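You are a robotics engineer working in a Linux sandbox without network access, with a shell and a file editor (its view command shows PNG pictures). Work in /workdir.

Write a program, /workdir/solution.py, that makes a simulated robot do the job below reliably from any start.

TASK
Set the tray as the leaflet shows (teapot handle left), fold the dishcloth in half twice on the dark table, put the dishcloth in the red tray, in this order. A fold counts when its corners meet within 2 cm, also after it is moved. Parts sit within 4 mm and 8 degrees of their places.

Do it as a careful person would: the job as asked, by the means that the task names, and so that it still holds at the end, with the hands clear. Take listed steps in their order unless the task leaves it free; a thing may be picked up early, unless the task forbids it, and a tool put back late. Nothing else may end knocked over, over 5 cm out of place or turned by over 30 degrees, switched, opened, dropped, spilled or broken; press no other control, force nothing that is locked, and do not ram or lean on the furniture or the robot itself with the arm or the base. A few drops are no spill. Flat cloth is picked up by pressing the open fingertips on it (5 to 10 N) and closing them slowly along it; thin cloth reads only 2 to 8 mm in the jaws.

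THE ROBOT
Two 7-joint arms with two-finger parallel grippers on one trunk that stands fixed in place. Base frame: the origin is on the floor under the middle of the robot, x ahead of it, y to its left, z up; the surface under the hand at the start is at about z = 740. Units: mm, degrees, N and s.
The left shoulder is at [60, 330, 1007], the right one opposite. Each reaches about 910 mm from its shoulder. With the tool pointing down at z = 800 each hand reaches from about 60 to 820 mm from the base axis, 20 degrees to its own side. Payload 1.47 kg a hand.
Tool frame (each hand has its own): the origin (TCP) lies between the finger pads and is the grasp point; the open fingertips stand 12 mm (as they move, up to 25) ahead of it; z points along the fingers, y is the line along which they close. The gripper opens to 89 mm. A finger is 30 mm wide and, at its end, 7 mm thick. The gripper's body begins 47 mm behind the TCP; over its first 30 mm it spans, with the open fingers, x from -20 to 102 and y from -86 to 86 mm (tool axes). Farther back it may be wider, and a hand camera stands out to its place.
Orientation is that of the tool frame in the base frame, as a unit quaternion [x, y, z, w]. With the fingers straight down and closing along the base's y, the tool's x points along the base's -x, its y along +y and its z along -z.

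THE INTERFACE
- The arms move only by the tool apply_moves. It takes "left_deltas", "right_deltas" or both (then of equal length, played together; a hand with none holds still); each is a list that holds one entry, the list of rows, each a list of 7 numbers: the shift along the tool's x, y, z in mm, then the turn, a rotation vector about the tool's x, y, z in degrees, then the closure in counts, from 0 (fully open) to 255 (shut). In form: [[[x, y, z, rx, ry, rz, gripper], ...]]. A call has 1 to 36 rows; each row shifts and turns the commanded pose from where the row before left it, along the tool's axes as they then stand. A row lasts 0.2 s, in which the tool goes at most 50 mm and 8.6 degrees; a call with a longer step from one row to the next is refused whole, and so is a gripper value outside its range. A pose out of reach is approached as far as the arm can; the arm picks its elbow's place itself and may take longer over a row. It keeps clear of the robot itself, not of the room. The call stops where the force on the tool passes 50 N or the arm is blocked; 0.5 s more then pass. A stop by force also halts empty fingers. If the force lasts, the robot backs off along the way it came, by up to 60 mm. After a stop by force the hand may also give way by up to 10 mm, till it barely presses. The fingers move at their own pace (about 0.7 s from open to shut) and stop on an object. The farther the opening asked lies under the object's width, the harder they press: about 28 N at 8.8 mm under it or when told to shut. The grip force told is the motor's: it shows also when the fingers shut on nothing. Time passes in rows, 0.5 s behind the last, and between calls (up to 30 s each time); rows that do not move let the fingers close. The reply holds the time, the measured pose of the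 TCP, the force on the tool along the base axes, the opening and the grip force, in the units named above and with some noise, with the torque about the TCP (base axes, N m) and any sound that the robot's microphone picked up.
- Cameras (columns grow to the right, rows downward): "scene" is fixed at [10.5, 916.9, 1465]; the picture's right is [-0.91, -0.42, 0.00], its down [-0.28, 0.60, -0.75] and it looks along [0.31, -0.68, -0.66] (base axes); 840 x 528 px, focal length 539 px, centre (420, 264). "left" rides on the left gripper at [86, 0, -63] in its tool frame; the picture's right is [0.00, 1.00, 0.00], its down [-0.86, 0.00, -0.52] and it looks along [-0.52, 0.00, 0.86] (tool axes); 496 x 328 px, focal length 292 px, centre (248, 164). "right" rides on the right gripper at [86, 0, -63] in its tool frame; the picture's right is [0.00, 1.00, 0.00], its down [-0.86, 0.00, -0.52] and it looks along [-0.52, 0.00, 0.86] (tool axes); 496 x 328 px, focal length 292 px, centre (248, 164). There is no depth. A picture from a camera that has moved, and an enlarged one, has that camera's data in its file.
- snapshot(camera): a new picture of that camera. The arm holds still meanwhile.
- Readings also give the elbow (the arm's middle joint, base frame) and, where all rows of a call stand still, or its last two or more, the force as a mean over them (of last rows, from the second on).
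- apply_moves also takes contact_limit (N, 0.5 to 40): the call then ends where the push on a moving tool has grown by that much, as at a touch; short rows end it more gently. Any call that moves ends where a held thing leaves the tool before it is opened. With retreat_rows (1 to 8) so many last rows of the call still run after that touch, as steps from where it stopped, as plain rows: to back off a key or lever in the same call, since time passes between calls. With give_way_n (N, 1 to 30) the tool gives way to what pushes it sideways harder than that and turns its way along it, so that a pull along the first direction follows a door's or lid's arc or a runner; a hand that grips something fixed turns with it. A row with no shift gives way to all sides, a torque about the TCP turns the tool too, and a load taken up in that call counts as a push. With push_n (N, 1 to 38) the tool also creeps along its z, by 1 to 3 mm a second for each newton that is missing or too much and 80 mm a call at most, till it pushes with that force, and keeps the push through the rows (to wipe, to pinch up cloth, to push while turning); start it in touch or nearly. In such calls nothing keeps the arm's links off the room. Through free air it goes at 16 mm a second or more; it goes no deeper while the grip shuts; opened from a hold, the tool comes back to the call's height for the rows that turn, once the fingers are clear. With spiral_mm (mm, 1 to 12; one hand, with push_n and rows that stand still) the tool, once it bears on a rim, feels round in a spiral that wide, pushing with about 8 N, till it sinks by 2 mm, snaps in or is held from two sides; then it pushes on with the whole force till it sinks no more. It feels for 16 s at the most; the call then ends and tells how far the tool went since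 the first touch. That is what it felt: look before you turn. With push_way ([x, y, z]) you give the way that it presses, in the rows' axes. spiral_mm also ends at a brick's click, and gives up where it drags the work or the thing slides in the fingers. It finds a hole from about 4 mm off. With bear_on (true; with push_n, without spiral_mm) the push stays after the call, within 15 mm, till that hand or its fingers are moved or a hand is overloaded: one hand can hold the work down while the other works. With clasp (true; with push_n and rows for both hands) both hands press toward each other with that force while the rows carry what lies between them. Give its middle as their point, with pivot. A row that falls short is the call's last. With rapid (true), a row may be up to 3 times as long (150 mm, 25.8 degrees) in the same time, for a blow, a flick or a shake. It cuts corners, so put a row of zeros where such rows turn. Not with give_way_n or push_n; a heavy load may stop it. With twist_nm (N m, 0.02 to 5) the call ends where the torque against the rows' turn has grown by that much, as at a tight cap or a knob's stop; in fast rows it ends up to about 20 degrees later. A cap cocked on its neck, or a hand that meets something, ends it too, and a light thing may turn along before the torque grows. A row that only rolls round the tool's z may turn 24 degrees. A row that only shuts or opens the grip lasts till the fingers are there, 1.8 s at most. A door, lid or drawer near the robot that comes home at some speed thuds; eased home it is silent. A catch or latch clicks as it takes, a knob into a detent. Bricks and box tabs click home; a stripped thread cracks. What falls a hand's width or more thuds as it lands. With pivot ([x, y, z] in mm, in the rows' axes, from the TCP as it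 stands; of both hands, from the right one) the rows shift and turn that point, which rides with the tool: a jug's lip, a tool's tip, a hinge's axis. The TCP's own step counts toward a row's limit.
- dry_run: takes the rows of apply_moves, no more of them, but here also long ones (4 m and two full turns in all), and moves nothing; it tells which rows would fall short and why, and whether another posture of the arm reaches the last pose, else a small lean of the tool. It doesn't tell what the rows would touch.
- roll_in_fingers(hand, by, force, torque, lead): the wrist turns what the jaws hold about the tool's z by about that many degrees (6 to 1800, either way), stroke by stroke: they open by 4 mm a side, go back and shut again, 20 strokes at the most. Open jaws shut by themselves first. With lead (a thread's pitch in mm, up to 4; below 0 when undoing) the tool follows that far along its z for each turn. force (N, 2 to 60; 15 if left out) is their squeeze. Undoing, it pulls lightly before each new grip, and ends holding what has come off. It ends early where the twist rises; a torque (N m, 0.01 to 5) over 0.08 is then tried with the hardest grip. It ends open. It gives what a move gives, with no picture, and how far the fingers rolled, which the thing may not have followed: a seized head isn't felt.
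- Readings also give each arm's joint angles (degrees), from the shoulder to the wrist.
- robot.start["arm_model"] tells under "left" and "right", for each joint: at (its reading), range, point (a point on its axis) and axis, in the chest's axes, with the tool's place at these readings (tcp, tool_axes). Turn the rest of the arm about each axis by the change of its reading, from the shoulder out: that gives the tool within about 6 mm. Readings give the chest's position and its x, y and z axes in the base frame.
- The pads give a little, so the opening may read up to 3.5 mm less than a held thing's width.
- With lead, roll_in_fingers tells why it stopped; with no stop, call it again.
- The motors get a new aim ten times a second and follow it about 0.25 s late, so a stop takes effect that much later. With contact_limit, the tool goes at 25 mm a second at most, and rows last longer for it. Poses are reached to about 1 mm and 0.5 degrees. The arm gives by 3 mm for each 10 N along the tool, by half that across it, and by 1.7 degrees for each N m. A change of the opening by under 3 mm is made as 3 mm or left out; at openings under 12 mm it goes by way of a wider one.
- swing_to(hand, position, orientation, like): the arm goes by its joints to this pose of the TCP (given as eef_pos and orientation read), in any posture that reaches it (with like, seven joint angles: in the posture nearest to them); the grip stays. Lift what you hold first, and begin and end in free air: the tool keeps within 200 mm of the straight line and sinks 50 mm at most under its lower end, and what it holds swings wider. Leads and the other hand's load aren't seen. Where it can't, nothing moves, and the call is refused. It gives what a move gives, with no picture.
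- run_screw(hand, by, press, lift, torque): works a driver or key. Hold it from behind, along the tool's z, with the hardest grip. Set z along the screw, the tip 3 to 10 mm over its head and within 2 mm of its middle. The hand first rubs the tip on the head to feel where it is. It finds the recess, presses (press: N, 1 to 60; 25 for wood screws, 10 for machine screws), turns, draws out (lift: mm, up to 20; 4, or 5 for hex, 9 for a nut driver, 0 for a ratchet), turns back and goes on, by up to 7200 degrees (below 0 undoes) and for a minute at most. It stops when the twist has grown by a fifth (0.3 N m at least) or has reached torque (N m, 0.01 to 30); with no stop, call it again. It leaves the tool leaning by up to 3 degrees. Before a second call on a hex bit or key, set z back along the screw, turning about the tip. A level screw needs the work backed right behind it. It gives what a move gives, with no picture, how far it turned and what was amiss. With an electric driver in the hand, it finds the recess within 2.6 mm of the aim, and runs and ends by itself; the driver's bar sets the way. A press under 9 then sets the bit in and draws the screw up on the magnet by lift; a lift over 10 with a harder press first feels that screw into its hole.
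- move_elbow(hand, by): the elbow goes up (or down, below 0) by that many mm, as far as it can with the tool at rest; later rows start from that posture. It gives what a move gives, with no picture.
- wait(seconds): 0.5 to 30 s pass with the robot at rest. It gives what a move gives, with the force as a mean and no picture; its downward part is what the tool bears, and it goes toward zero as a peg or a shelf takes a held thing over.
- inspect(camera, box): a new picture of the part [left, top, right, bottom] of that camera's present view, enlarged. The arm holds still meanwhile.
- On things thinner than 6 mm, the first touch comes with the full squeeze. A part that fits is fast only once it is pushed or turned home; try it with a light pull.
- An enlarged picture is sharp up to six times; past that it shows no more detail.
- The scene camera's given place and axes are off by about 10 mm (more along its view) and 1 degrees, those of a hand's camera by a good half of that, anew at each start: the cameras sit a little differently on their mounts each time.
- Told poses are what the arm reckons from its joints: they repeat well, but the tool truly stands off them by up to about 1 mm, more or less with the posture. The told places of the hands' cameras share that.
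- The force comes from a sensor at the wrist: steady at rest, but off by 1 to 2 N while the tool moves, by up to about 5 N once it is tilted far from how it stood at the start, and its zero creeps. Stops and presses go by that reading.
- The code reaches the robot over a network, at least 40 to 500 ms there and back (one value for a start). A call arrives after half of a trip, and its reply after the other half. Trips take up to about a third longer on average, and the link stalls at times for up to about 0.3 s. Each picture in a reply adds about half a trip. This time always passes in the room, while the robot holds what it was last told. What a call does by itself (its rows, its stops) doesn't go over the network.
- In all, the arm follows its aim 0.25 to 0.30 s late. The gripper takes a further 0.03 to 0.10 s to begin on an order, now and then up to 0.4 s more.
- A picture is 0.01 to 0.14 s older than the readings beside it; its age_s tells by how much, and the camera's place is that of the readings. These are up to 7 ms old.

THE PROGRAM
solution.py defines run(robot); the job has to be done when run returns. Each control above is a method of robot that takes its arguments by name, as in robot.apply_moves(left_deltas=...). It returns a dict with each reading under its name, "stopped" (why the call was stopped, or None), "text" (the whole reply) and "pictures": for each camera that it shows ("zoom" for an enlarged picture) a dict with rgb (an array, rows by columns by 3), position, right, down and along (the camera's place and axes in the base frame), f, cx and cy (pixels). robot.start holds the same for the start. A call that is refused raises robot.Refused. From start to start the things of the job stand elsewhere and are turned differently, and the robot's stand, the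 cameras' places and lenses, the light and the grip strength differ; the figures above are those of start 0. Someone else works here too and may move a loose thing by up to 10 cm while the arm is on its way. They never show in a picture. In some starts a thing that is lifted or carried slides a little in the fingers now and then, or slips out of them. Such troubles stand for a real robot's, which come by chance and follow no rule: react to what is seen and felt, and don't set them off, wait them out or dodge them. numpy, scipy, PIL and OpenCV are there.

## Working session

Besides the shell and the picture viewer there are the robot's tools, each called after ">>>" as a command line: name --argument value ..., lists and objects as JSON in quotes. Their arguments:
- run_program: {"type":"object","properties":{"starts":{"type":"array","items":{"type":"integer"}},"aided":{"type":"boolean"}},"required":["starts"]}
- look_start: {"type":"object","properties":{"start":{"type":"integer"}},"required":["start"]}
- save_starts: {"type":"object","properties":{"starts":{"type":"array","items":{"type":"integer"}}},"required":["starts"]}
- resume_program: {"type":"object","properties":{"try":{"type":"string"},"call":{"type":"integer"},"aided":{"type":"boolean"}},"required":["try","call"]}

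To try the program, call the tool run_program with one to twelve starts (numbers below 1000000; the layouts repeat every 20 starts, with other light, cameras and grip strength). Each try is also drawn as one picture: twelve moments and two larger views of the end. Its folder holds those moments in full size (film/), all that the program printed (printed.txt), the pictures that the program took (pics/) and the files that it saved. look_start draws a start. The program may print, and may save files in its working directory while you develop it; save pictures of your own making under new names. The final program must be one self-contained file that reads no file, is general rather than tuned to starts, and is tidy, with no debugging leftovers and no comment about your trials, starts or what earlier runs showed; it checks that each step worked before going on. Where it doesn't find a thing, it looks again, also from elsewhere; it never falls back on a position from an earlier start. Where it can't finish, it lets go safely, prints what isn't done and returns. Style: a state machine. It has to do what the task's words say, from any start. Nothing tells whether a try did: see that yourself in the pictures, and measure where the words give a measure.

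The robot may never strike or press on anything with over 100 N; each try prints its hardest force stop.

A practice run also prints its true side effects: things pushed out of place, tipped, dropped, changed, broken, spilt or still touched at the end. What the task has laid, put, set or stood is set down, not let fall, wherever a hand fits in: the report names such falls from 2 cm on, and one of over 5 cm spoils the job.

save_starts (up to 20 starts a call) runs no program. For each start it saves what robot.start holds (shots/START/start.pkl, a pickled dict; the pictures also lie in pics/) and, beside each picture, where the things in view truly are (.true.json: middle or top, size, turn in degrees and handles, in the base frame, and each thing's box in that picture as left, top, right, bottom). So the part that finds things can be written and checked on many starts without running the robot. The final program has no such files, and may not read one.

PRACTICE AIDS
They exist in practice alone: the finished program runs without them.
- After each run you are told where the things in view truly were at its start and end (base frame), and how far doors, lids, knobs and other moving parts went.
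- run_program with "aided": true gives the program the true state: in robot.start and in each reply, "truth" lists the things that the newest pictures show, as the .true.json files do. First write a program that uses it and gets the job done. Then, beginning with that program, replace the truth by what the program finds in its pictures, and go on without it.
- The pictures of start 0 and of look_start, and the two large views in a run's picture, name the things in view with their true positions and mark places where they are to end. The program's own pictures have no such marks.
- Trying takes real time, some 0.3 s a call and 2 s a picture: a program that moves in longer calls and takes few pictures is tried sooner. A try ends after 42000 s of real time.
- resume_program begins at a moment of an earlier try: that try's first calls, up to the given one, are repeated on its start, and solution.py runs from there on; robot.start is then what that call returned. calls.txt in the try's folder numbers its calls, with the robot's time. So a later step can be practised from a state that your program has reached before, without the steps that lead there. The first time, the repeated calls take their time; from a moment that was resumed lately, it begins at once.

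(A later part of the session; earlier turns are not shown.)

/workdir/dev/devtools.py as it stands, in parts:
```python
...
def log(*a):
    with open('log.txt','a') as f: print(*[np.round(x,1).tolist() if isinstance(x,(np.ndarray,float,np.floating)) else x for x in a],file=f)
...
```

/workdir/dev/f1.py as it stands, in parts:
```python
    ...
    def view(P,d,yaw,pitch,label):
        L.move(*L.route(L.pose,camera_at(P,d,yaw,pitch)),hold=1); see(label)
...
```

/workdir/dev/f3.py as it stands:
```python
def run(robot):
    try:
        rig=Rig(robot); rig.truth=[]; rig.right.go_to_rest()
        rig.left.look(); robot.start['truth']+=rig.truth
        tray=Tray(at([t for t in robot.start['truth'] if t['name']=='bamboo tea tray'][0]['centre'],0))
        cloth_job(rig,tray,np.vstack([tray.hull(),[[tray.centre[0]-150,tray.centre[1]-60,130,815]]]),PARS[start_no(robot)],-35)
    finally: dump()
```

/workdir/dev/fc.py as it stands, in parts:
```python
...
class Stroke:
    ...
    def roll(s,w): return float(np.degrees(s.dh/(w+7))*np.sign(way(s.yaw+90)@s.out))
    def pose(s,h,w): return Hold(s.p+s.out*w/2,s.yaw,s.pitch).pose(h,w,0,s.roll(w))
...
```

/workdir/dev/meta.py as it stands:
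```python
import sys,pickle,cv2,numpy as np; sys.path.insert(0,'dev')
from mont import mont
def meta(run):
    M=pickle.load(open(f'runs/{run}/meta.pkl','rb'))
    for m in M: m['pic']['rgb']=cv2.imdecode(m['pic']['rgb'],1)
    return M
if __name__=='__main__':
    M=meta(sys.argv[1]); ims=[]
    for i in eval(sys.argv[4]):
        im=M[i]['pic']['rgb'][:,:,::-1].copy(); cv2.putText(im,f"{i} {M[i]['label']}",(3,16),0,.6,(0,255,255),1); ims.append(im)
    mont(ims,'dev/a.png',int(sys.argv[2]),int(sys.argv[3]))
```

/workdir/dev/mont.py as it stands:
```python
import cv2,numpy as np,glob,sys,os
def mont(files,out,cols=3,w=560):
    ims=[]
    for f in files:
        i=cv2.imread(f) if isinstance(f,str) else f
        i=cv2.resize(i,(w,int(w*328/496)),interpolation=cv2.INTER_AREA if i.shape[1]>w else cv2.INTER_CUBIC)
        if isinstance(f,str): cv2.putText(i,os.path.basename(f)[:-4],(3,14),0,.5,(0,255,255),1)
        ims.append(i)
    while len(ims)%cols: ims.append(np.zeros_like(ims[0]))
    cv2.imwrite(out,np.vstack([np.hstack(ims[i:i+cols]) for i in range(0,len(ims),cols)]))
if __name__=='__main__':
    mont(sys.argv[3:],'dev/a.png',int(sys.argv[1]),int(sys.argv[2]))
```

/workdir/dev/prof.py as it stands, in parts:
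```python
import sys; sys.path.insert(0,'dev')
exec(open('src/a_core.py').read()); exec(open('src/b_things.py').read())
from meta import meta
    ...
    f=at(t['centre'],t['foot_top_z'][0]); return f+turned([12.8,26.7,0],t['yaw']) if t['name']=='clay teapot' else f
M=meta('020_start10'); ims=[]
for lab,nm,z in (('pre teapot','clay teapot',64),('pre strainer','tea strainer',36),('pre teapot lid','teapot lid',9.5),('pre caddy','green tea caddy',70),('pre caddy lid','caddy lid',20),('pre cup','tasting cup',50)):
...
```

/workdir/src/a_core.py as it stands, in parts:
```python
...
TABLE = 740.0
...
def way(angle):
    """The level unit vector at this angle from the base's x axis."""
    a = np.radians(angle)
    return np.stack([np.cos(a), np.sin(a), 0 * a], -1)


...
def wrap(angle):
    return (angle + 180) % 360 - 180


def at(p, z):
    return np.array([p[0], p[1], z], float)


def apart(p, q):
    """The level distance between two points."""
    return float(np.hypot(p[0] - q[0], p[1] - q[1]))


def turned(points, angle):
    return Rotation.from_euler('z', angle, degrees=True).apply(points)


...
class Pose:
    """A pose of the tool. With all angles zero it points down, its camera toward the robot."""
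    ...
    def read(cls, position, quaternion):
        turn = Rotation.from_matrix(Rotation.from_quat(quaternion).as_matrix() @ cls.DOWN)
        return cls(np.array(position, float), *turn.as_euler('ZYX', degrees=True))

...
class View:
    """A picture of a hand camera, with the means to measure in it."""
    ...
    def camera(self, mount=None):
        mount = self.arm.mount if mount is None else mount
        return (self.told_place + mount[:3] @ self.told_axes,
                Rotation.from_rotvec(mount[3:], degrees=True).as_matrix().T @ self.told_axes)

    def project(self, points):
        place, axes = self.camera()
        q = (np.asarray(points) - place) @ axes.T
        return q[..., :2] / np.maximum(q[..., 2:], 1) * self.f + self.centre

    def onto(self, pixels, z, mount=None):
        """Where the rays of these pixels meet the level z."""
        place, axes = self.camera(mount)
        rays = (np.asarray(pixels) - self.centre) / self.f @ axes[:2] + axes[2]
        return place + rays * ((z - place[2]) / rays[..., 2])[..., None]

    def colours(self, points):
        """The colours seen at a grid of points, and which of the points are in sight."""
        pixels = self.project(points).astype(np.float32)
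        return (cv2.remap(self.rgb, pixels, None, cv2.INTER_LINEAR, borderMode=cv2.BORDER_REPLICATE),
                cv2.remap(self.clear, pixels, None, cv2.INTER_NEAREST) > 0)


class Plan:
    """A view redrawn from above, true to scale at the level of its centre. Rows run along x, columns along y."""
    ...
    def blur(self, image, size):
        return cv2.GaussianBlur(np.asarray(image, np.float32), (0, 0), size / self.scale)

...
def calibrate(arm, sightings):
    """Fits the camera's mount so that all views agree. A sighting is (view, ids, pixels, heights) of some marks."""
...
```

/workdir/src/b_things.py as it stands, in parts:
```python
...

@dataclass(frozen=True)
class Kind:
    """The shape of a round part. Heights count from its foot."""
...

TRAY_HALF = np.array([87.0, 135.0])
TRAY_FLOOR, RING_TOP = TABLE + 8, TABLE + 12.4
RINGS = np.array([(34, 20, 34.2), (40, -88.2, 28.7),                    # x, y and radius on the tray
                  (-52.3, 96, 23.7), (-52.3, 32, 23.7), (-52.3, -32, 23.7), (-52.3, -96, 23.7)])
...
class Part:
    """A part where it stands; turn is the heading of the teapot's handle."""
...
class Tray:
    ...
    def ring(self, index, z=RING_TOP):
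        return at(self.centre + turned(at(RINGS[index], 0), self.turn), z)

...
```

View /workdir/dev/a.png

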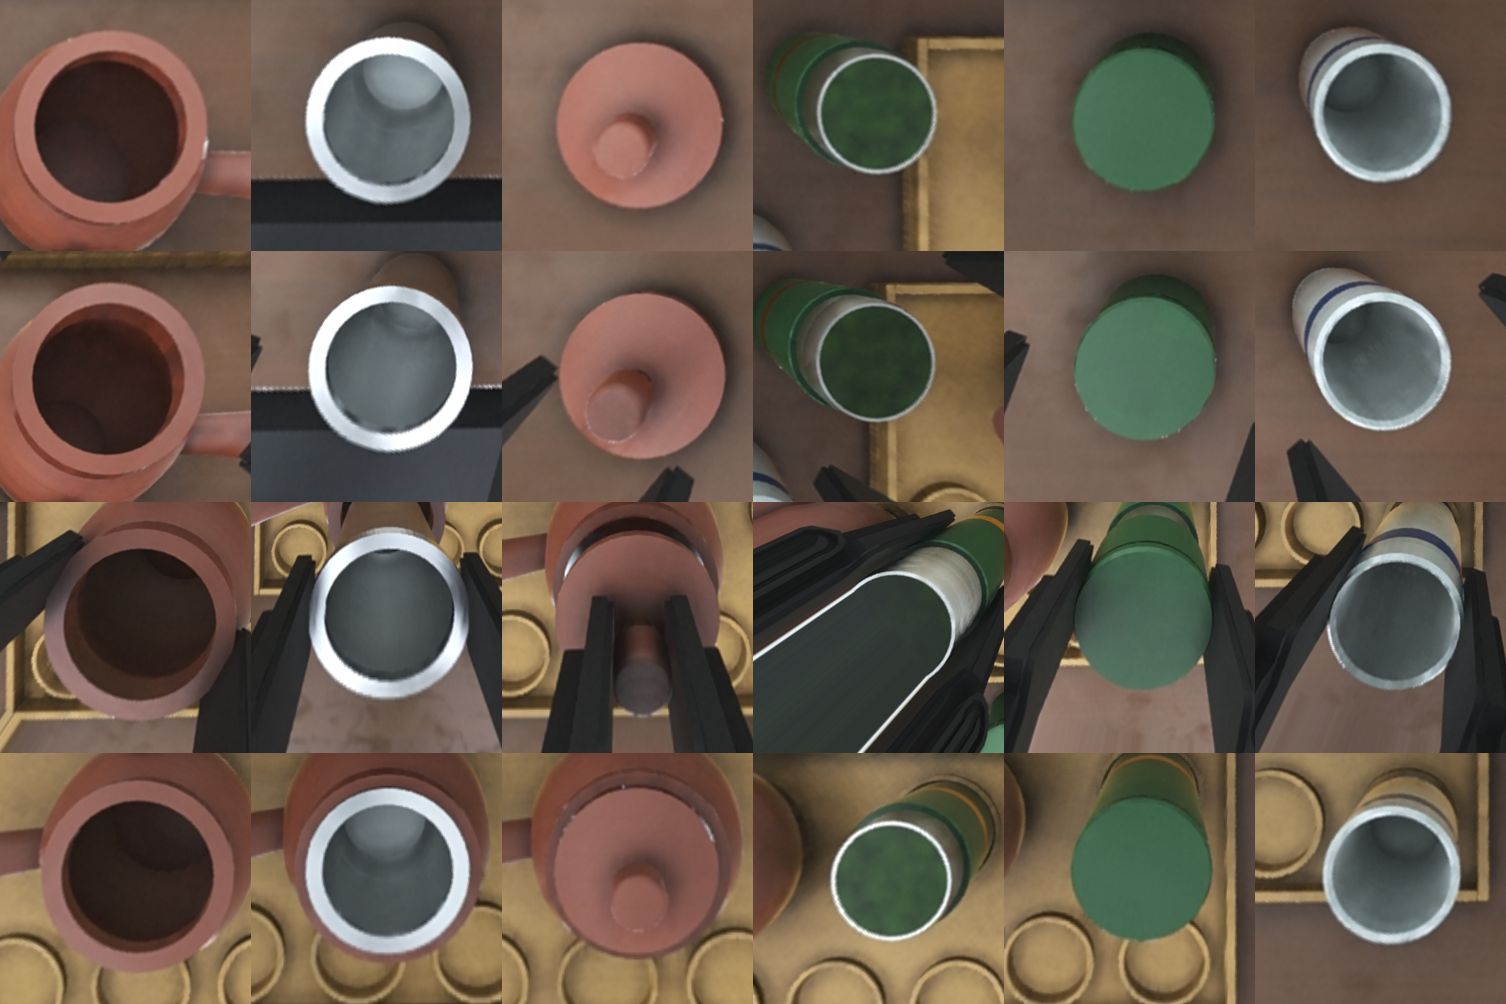

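```bash
cd /workdir; python3 - <<'E'
s=open('src/b_things.py').read()
a=s.index('@dataclass(frozen=True)\nclass Kind'); b=s.index('TRAY_HALF')
s=s[:a]+'''RED, GREEN, BLUE = np.eye(3)


class Rim(NamedTuple):
    """A level circle that the cameras measure."""
    height: float       # above the foot
    edges: tuple        # radius of each edge, and +1 or -1 as it gets lighter or darker outward
    tone: np.ndarray    # the colour in which the edges show
    face: float         # a radius at which the thing's own colour shows


@dataclass(frozen=True, eq=False)
class Kind:
    """The shape of a round part. Heights count from its foot."""
    name: str
    colour: str
    width: float        # across the place where it is gripped
    grip: float         # height of the fingertips in that grip
    rim: Rim
    hull: tuple         # upright cylinders (x, y, radius, top) that enclose it

    @property
    def top(self):
        return max(c[3] for c in self.hull)


TEAPOT = Kind('teapot', 'red', 68.6, 56.5, Rim(64, ((27.4, 1),), RED, 31), (
    (0, 0, 46, 44), (0, 0, 40, 52), (0, 0, 34.3, 64),
    (55, 0, 10, 51), (70, 0, 11, 57), (85, 0, 13, 64), (0, -50, 9, 50), (0, -63, 8, 61)))
STRAINER = Kind('strainer', 'white', 59, 30, Rim(36, ((23.9, 1), (29.5, -1)), BLUE, 27), ((0, 0, 29.5, 36),))
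TEAPOT_LID = Kind('teapot lid', 'red', 18, 17, Rim(9.5, ((29.5, -1),), RED, 22), ((0, 0, 29.5, 12), (0, 0, 9, 32)))
CADDY = Kind('caddy', 'green', 50.5, 48, Rim(70, ((20.0, 1),), BLUE, 10), ((0, 0, 25.5, 70),))
CADDY_LID = Kind('caddy lid', 'green', 52, 5, Rim(20, ((25.5, -1),), GREEN - RED, 15), ((0, 0, 26, 20),))
CUP = Kind('cup', 'white', 48.5, 32, Rim(50, ((21.3, 1), (24.5, -1)), BLUE, 23), ((0, 0, 24.5, 50),))
TEA_SET = {TEAPOT: 1, STRAINER: 1, TEAPOT_LID: 1, CADDY: 1, CADDY_LID: 1, CUP: 4}

'''+s[b:]
open('src/b_things.py','w').write(s)
E
cat > src/c_sight.py <<'E'


# ---------------------------------------------------------------- finding outlines

def shade(rgb, tone):
    return np.log(rgb + 12) @ tone


class Slopes:
    """The ways in which a tone rises across a plan, whatever the contrast."""

    def __init__(self, plan, tone, faint=0.02):
        self.plan = plan
        slopes = np.array(np.gradient(plan.blur(shade(plan.rgb, tone), 0.8 * plan.scale), plan.scale), np.float32)
        self.ways = slopes / np.sqrt((slopes ** 2).sum(0) + faint ** 2) * plan.seen

    def match(self, points, rises):
        """For each cell, how well the tone rises along these ways at these offsets from it: 1 at best."""
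        cells = np.rint(points[:, :2] / self.plan.scale).astype(int)
        half = abs(cells).max()
        total = 0
        for ways, rise in zip(self.ways, rises.T):
            kernel = np.zeros((2 * half + 1,) * 2, np.float32)
            np.add.at(kernel, tuple((cells + half).T), rise / len(points))
            total = total + cv2.filter2D(ways, -1, kernel, borderType=cv2.BORDER_CONSTANT)
        return total

    def best(self, points, rises, turns):
        """The score, place and turn with which an outline fits best."""
        fits = []
        for turn in turns:
            score = self.match(turned(points, turn), turned(rises, turn))
            fits.append((score.max(), self.plan.place(np.unravel_index(score.argmax(), score.shape)), turn))
        return max(fits, key=lambda fit: fit[0])


def rectangle(half):
    """Points round a rectangle, and the ways into it."""
    sides = [(sign * half[k] * axis + np.arange(3 - half[1 - k], half[1 - k], 3)[:, None] * other, -sign * axis)
             for k, (axis, other) in enumerate(((X, Y), (Y, X))) for sign in (1, -1)]
    return np.vstack([p for p, _ in sides]), np.vstack([np.tile(n, (len(p), 1)) for p, n in sides])


def circles(rim, count=72):
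    """For points round a rim's edges: the radius, the way outward, and the sign of the edge."""
    radius, sign = np.repeat(np.array(rim.edges), count, axis=0).T
    return radius, np.tile(way(np.arange(count) * 360 / count), (len(rim.edges), 1)), sign


def trace(view, points, rises, tone, reach):
    """Seeks an edge near each point, along the way in which the tone rises. Returns its pixels and steepness."""
    pixel = float(np.linalg.norm(points.mean(0) - view.told_place)) / view.f
    steps = np.arange(-reach - 2 * pixel, reach + 2 * pixel, pixel / 5)
    rgb, seen = view.colours(points[:, None] + rises[:, None] * steps[:, None])
    slope = gaussian_filter1d((rgb / (rgb.mean(1, keepdims=True) + 12)) @ tone, 3, axis=1, order=1) * 5
    peaks = (slope >= np.roll(slope, 1, 1)) & (slope >= np.roll(slope, -1, 1)) & (abs(steps) <= reach)
    best = (slope * peaks * (1 - 0.5 * (steps / reach) ** 2)).argmax(1)
    steepness = np.where(seen.all(1), (slope * peaks)[np.arange(len(points)), best], np.nan)
    return view.project(points + rises * steps[best, None]), steepness


class Fit(NamedTuple):
    """A measured rim: the foot below it, its axis, and the shares of it that were in sight and that fitted."""
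    foot: np.ndarray
    axis: np.ndarray
    seen: float
    support: float


def fit_rim(view, rim, foot, reach=4.0, loose=False):
    """Measures a rim near the given foot. A loose thing may also have sunk or tilted."""
    radius, outward, sign = circles(rim)
    place, _ = view.camera()
    start = foot + Z * rim.height
    pixel = float(np.linalg.norm(start - place)) / view.f
    stiffness = np.array([0, 0, 0.05, 0.1, 0.1] if loose else [0, 0, 1e3, 1e3, 1e3])

    def frame(state):
        return start + state[:3], Rotation.from_rotvec([*state[3:], 0], degrees=True)

    def offsets(state, pixels, radii):
        centre, tilt = frame(state)
        rays, axis = view.onto(pixels, TABLE) - place, tilt.apply(Z)
        return np.linalg.norm(place + rays * ((centre - place) @ axis / (rays @ axis))[:, None] - centre, axis=1) - radii

    state = np.zeros(5)
    for band in (reach, reach / 2, 2 * pixel, 2 * pixel):
        centre, tilt = frame(state)
        pixels, steep = trace(view, centre + tilt.apply(outward * radius[:, None]), tilt.apply(outward * sign[:, None]),
                              rim.tone, max(band, 2 * pixel))
        good = np.nan_to_num(steep) > 0.025
        if good.sum() < 15:
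            return Fit(foot, Z, 0.0, 0.0)
        state = least_squares(lambda v: np.r_[offsets(v, pixels[good], radius[good]), v * stiffness], state,
                              loss='cauchy', f_scale=max(band / 4, pixel / 2), x_scale='jac').x
    centre, tilt = frame(state)
    fitted = (abs(offsets(state, pixels[good], radius[good])) < max(1.2 * pixel, 0.7)).sum()
    return Fit(centre - tilt.apply(Z) * rim.height, tilt.apply(Z), np.isfinite(steep).mean(), fitted / np.isfinite(steep).sum())


# ---------------------------------------------------------------- seeing the tea things

def colour_of(view, centre, radius):
    rgb, _ = view.colours((centre + radius * way(np.arange(0, 360, 10)))[None])
    red, green, blue = np.median(rgb[0], axis=0) + 4
    if green > 1.1 * red and green > 1.05 * blue:
        return 'green'
    return 'red' if red > 1.25 * green else 'white' if blue > 0.72 * red else 'brown'


def handle_heading(view, foot):
    """Where the teapot's handle points: the turn at which handle and spout stand out red from their sides."""
    angles = np.arange(360.0)
    score = 0
    for offset, weight, stations in ((0, 1.0, [(r, 37 + 0.3 * (r - 42), 9.5) for r in range(54, 89, 4)]),
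                                     (-90, 0.5, [(r, 57 - 1.1 * (68 - r), 7.5) for r in range(54, 66, 3)])):
        for radius, height, half in stations:
            aside = np.array([-half - 3, -half + 3, half - 3, half + 3])
            rgb, seen = view.colours(foot + Z * height + (radius * way(angles + offset))[:, None]
                                     + aside[:, None] * way(angles + offset + 90)[:, None])
            red = np.where(seen, shade(rgb, RED - GREEN), np.nan)
            steps = np.tanh(np.array([red[:, 1] - red[:, 0], red[:, 2] - red[:, 3]]) / 0.2)
            score = score + weight * np.nansum(steps, axis=0)
    score = gaussian_filter1d(score, 2.5, mode='wrap')
    return float(wrap(angles[score.argmax()])), float(score.max())


class Sighting(NamedTuple):
    part: Part
    score: float


def find_parts(view, kind, near, half):
    """The parts of this kind that stand within half of near, whose height is that of their feet. The best is first."""
    plan = Plan(view, near + Z * kind.rim.height, half + 35, 1.5)
    radius, outward, sign = circles(kind.rim)
    score = Slopes(plan, kind.rim.tone).match(outward * radius[:, None], outward * sign[:, None])
    found = []
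    for cell in sorted(plan.peaks(score, 0.35, 15), key=lambda c: -score[tuple(c)])[:12]:
        fit = fit_rim(view, kind.rim, at(plan.place(cell), near[2]), 2.5)
        if (fit.seen > 0.6 and fit.support > 0.6 and apart(fit.foot, near) < half
                and colour_of(view, fit.foot + Z * kind.rim.height, kind.rim.face) == kind.colour):
            turn = handle_heading(view, fit.foot)[0] if kind is TEAPOT else 0.0
            found.append(Sighting(Part(kind, fit.foot, turn), fit.support * fit.seen ** 0.5))
    return sorted(found, key=lambda sighting: -sighting.score)


def ring_rim(index):
    radius = RINGS[index, 2]
    return Rim(0, ((radius - 1.7, 1), (radius + 1.7, -1)), (RED + GREEN) / 2, radius)


def see_rings(view, tray, reach):
    """The centres of the tray's rings that show clearly, by their index."""
    fits = {k: fit_rim(view, ring_rim(k), tray.ring(k), reach) for k in range(len(RINGS))}
    return {k: fit.foot for k, fit in fits.items() if fit.seen > 0.8 and fit.support > 0.55}


def tray_through(rings, tray):
    """The tray that has its rings nearest to these centres."""
    def misfit(v):
        return np.concatenate([(Tray(at(v, TABLE), v[2]).ring(k) - centre)[:2] for k, centre in rings])

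    x, y, turn = least_squares(misfit, [*tray.centre[:2], tray.turn], loss='soft_l1', f_scale=0.5).x
    return Tray(at([x, y], TABLE), turn)


def find_tray(view, near):
    """The bamboo tray as this view shows it, or None."""
    slopes = Slopes(Plan(view, at(near, TABLE + 16), 420, 3.0), GREEN - BLUE)
    score, centre, turn = slopes.best(*rectangle(TRAY_HALF), range(-90, 90, 3))
    if score < 0.4:
        return None
    slopes = Slopes(Plan(view, at(centre, RING_TOP), 190, 1.0), ring_rim(0).tone)
    edges = [circles(ring_rim(k)) for k in range(len(RINGS))]
    points = np.vstack([at(ring, 0) + out * radius[:, None] for ring, (radius, out, _) in zip(RINGS, edges)])
    rises = np.vstack([out * sign[:, None] for _, out, sign in edges])
    _, centre, turn = slopes.best(points, rises, [wrap(turn + end + k) for end in (0, 180) for k in range(-2, 3)])
    return Tray(at(centre, TABLE), turn)


def find_leaflet(view, tray):
    """Cylinders that enclose the leaflet on its stand, found by its foot beyond the tray; or None."""
    foot = np.arange(-208, 209, 3)[:, None] * Y
    slopes = Slopes(Plan(view, at(tray.centre + 200 * X, TABLE + 2), 400, 3.0), BLUE, faint=0.04)
    slopes.ways[:, :slopes.plan.cell(tray.centre + 50 * X)[0]] = 0
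    score, centre, turn = slopes.best(foot, np.tile(X, (len(foot), 1)), np.arange(-30, 31, 1.5))
    if score < 0.55:
        return None
    grid = np.array([(x, y, 0) for x in np.linspace(6, 196, 11) for y in np.linspace(-212, 212, 21)])
    return np.c_[(turned(grid, turn) + centre)[:, :2], np.full(len(grid), 14), TABLE + np.minimum(grid[:, 0] + 16, 196) * 1.4]
E
cat > dev/vt.py <<'E'
import sys,time; sys.path.insert(0,'dev')
for f in ('a_core','b_things','c_sight'): exec(open(f'src/{f}.py').read())
from meta import meta
KINDS={'clay teapot':TEAPOT,'tea strainer':STRAINER,'teapot lid':TEAPOT_LID,'green tea caddy':CADDY,'caddy lid':CADDY_LID,'tasting cup':CUP}
class A: pass
def mkview(m,arm=None):
    a=A(); a.pose=Pose.read(*m['pose']); a.width=m['width']; a.mount=m['mount']; v=View(m['pic'],a)
    if arm: v.arm=arm
    return v
def tfoot(t):
    f=at(t['centre'],t['foot_top_z'][0]); return f+turned([12.8,26.7,0],t['yaw']) if t['name']=='clay teapot' else f
def R1(x): return np.round(x,1).tolist()
E
cat > dev/v1.py <<'E'
exec(open('dev/vt.py').read())
for run in ('020_start10','020_start17'):
    M=meta(run); arm=A(); arm.mount=np.zeros(6); V=[mkview(m,arm) for m in M]; T=[t for m in M[:7] for t in m['truth']]
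    tt=[t for t in T if t['name']=='bamboo tea tray'][0]; lf=[t for t in T if 'leaflet' in t['name']][0]
    t0=time.time(); tray=find_tray(V[0],at([460,230],740)); print(tray,tt['centre'],round(time.time()-t0,1))
    for k in (0,1):
        h=find_leaflet(V[k],tray); print('leaf',h is not None and R1(h[:,:2].mean(0)),lf['centre'])
    S=[]
    for v in V[4:7]:
        tr=find_tray(v,tray.centre); r=see_rings(v,tr,2.5); print(R1(tr.centre),tr.turn,list(r)); S.append((v,np.array(list(r)),v.project(np.array(list(r.values()))),RING_TOP))
    print('cal',calibrate(arm,S),R1(arm.mount))
    rings=[(k,c) for v,ids,px,z in S for k,c in zip(ids,v.onto(px,z))]; tray=tray_through(rings,tray); print(tray,R1([(c-tray.ring(k))[:2] for k,c in rings]))
    for v,m in zip(V[:4],M):
        t0=time.time(); out=[]
        for kind in TEA_SET:
            for s in find_parts(v,kind,tray.centre,450):
                c=[t for t in T if KINDS.get(t['name']) is kind]; t=min(c,key=lambda t:apart(tfoot(t),s.part.foot))
                out.append((kind.name,R1((s.part.foot-tfoot(t))[:2]),round(s.score,2))+((R1(wrap(s.part.turn-t['yaw']+90)),) if kind is TEAPOT else ()))
        print(m['label'],round(time.time()-t0,1),str(out).replace("np.float64","").replace(' ',''))
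    for v,m in list(zip(V,M))[7:-1]:
        l,name=m['label'].split(' ',1); kind=[k for k in TEA_SET if k.name==name][0]
        t=min([t for t in m['truth'] if KINDS.get(t['name']) is kind],key=lambda t:apart(tfoot(t),v.pose.p))
        if l=='hover': print('\n',name,end=': ')
        if l in('hover','pre','after'):
            s=find_parts(v,kind,tfoot(t)+[4,3,0],35); print(l,s and (R1((s[0].part.foot-tfoot(t))[:2]),round(float(s[0].score),2),R1(wrap(s[0].part.turn-t['yaw']+90)) if kind is TEAPOT else ''),end=' ')
        elif l=='low':
            f=fit_rim(v,kind.rim,tfoot(t)+[1,1,1],4,True); print(l,R1(f.foot-tfoot(t)),R1(np.degrees(f.axis[:2])),R1([f.seen*10,f.support*10]),end=' ')
    print()
E
python3 dev/v1.py
```

```text
Tray(centre=array([483., 325., 740.]), turn=0) [485.0, 325.0, 748.0] 0.6
leaf [725.4, 334.4] [721.0, 326.0, 873.0]
leaf [725.4, 331.4] [721.0, 326.0, 873.0]
[488.0, 326.0, 740.0] 0 [0, 1, 2, 3, 4, 5]
[486.0, 322.0, 740.0] 0 [0, 1, 3, 4]
[482.0, 326.0, 740.0] 0 [0, 1, 2, 3, 4, 5]
cal 0.05262556530760776 [-5.3, 4.4, 1.9, 0.7, 0.5, 0.0]
Tray(centre=array([484.89779081, 325.68776583, 740.        ]), turn=np.float64(0.17166125598617174)) [[-0.2, -0.1], [-0.1, 0.2], [0.1, -0.0], [0.1, -0.1], [0.0, -0.0], [0.0, -0.1], [-0.1, -0.1], [-0.2, 0.2], [0.1, -0.1], [0.2, -0.0], [-0.1, 0.1], [-0.1, 0.0], [0.1, 0.1], [0.0, 0.0], [-0.0, -0.1], [0.0, -0.1]]
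over 1.8 [('strainer',[0.9,0.1],(1.0)),('strainer',[420.7,368.6],(0.54)),('teapotlid',[0.8,-0.3],(1.0)),('caddy',[-1.5,0.5],(1.0)),('caddy',[-10.1,-38.7],(0.69)),('caddylid',[3.0,0.1],(0.76)),('caddylid',[207.7,286.5],(0.62)),('cup',[-0.3,-0.1],(1.0)),('cup',[92.2,-23.8],(0.94)),('cup',[-1.2,0.5],(0.79))]
far 1.5 [('caddy',[-0.4,0.5],(1.0)),('caddylid',[207.8,285.5],(0.61)),('cup',[-0.9,0.7],(1.0)),('cup',[90.2,-28.7],(0.88))]
left 1.7 [('caddy',[-0.2,0.6],(1.0)),('caddylid',[3.1,4.4],(0.71)),('cup',[0.6,0.6],(1.0)),('cup',[0.8,0.7],(1.0)),('cup',[0.5,0.5],(1.0)),('cup',[93.4,-38.7],(0.9)),('cup',[-0.4,1.1],(0.87))]
near 1.4 [('teapot',[-1.9,0.2],(0.8),1.0),('strainer',[0.5,-0.1],(1.0)),('teapotlid',[0.5,-0.5],(1.0)),('caddylid',[0.3,-0.3],(0.83)),('cup',[-0.6,-0.1],(0.94))]

 teapot: hover ([-1.0, 0.6], 0.99, 0.0) pre ([-1.0, 0.8], 0.99, 0.0) low [0.2, 0.5, -0.5] [-0.4, 0.0] [8.3, 10.0] after ([0.2, 0.5], 1.0, 0.0) 
 strainer: hover ([0.5, 0.6], 1.0, '') pre ([0.7, 0.3], 1.0, '') low [-1.1, -0.1, -0.8] [0.1, -0.4] [7.4, 10.0] after ([-0.4, -0.0], 1.0, '') 
 teapot lid: hover ([0.7, 0.0], 1.0, '') pre ([0.5, -0.3], 0.96, '') low [0.5, 0.6, -1.5] [1.1, 0.1] [6.0, 7.2] after ([0.2, 0.6], 0.99, '') 
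 caddy: hover ([-0.5, 0.3], 1.0, '') pre ([-0.2, 0.3], 1.0, '') low [1.0, 1.0, 1.0] [0.0, 0.0] [0.0, 0.0] after ([0.4, -0.0], 1.0, '') 
 caddy lid: hover ([0.7, -0.3], 0.86, '') pre ([1.5, -0.4], 0.85, '') low [0.9, -0.1, -0.5] [2.4, -0.2] [6.0, 10.0] after ([1.1, 0.2], 0.93, '') 
 cup: hover ([0.1, 0.6], 1.0, '') pre ([0.3, 0.5], 1.0, '') low [0.9, 0.1, 0.0] [-0.6, -0.3] [6.2, 10.0] after ([0.1, 0.7], 1.0, '') 
 cup: hover ([0.5, 0.2], 1.0, '') pre ([0.4, 0.3], 1.0, '') low [-0.1, 1.8, -0.1] [0.2, -0.9] [6.4, 9.8] after ([0.3, 0.1], 1.0, '') 
 cup: hover ([0.3, 1.0], 1.0, '') pre ([0.5, 0.9], 0.99, '') low [0.2, 0.1, 0.1] [-0.3, 0.1] [6.1, 9.9] after ([-0.0, 0.1], 1.0, '') 
 cup: hover ([-0.6, 0.5], 1.0, '') pre ([-0.4, 0.9], 0.95, '') low [-0.5, 0.3, -0.1] [0.7, -0.1] [6.0, 9.9] after ([-0.0, -0.1], 1.0, '') 
Tray(centre=array([485., 223., 740.]), turn=0) [485.0, 225.0, 748.0] 0.5
leaf [724.7, 97.1] [718.0, 90.0, 873.0]
leaf [724.7, 91.1] [718.0, 90.0, 873.0]
[486.0, 225.0, 740.0] 0 [0, 1, 2, 3, 4, 5]
[486.0, 225.0, 740.0] 0 [0, 1, 3, 4]
[485.0, 226.0, 740.0] 0 [0, 1, 2, 3, 4, 5]
cal 0.04939141898570654 [1.4, 0.9, -0.8, 0.2, -0.4, 0.2]
Tray(centre=array([485.54472866, 225.23687452, 740.        ]), turn=np.float64(0.20487669578466358)) [[-0.2, -0.1], [-0.4, 0.2], [0.4, -0.2], [0.2, -0.1], [0.1, 0.1], [0.0, 0.1], [-0.3, -0.0], [-0.3, 0.2], [0.0, -0.1], [0.2, 0.0], [-0.3, -0.0], [-0.2, 0.3], [0.0, -0.3], [0.1, -0.2], [0.2, -0.0], [0.3, 0.0]]
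over 1.8 [('teapot',[0.4,-1.0],(1.0),-1.0),('teapot',[50.3,-264.1],(0.99),8.0),('strainer',[1.0,-0.5],(1.0)),('strainer',[463.9,139.4],(0.5)),('teapotlid',[2.1,-0.2],(0.83)),('caddy',[0.1,-0.2],(0.97)),('caddylid',[1.5,0.2],(0.78)),('cup',[-0.4,-0.4],(1.0)),('cup',[0.0,-0.6],(1.0)),('cup',[-0.3,0.6],(0.83)),('cup',[-166.6,-281.5],(0.81)),('cup',[0.3,-0.6],(0.78))]
far 1.4 [('strainer',[221.9,280.7],(0.57)),('cup',[0.5,0.7],(1.0)),('cup',[0.6,-0.6],(0.85))]
left 1.5 [('teapot',[1.5,-0.4],(0.92),-1.0),('teapot',[212.5,-166.8],(0.82),24.0),('teapot',[133.3,-180.3],(0.68),109.0),('teapot',[207.3,-75.8],(0.67),105.0),('teapot',[132.6,-124.4],(0.61),-79.0),('teapot',[75.5,152.0],(0.61),-60.0),('teapotlid',[268.3,74.5],(1.0)),('cup',[0.8,0.3],(1.0)),('cup',[0.5,0.5],(1.0)),('cup',[1.2,0.3],(1.0))]
near 1.6 [('teapot',[-0.3,-1.1],(0.94),-1.0),('teapot',[47.2,-273.3],(0.67),108.0),('teapot',[203.2,-213.6],(0.64),86.0),('strainer',[0.4,-0.5],(1.0)),('teapotlid',[1.6,-0.2],(1.0)),('caddy',[0.4,-0.4],(1.0)),('caddy',[22.8,-2.5],(0.61)),('caddylid',[1.1,0.2],(0.76)),('cup',[-166.5,-276.5],(0.84))]

 teapot: hover ([0.3, -0.1], 0.99, -1.0) pre ([0.3, -0.5], 0.82, -1.0) low [0.0, 0.5, -1.5] [0.0, -0.1] [9.6, 9.6] after ([0.5, -0.3], 0.94, 0.0) 
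 strainer: hover ([-0.2, -0.1], 0.9, '') pre ([-0.2, 0.2], 0.91, '') low [-0.3, 0.2, -0.5] [1.0, -0.4] [8.1, 6.6] after ([0.4, 0.6], 0.9, '') 
 teapot lid: hover ([1.0, -0.2], 1.0, '') pre ([1.0, -0.3], 0.95, '') low [0.2, 0.0, -2.5] [0.8, -0.3] [5.6, 7.2] after ([0.8, 1.0], 0.96, '') 
 caddy: hover ([0.3, -0.2], 1.0, '') pre ([0.4, -0.5], 1.0, '') low [1.0, -0.3, 0.5] [0.1, -0.2] [2.8, 10.0] after ([0.1, 0.2], 1.0, '') 
 caddy lid: hover ([1.2, -0.3], 0.89, '') pre ([1.7, -0.7], 0.83, '') low [2.2, -0.2, -0.2] [1.6, -0.9] [5.8, 9.5] after ([1.6, 0.4], 0.96, '') 
 cup: hover ([0.1, 0.3], 1.0, '') pre ([0.2, 0.4], 0.99, '') low [-0.1, 0.7, 0.2] [-0.1, 0.5] [6.0, 10.0] after ([0.8, -0.1], 1.0, '') 
 cup: hover ([0.7, 1.2], 1.0, '') pre ([0.5, 1.2], 1.0, '') low [0.8, 0.2, -0.5] [-0.4, 0.0] [6.0, 10.0] after ([0.8, -0.3], 1.0, '') 
 cup: hover ([0.7, 0.3], 1.0, '') pre ([0.5, 0.4], 0.97, '') low [1.2, -0.1, -0.2] [-0.2, 0.6] [6.0, 9.9] after ([-0.2, 0.9], 1.0, '') 
 cup: hover ([-0.2, 0.6], 1.0, '') pre ([-0.0, 0.5], 0.92, '') low [0.8, 0.7, -1.0] [0.3, 0.2] [6.0, 10.0] after ([0.3, 0.5], 1.0, '') 
```

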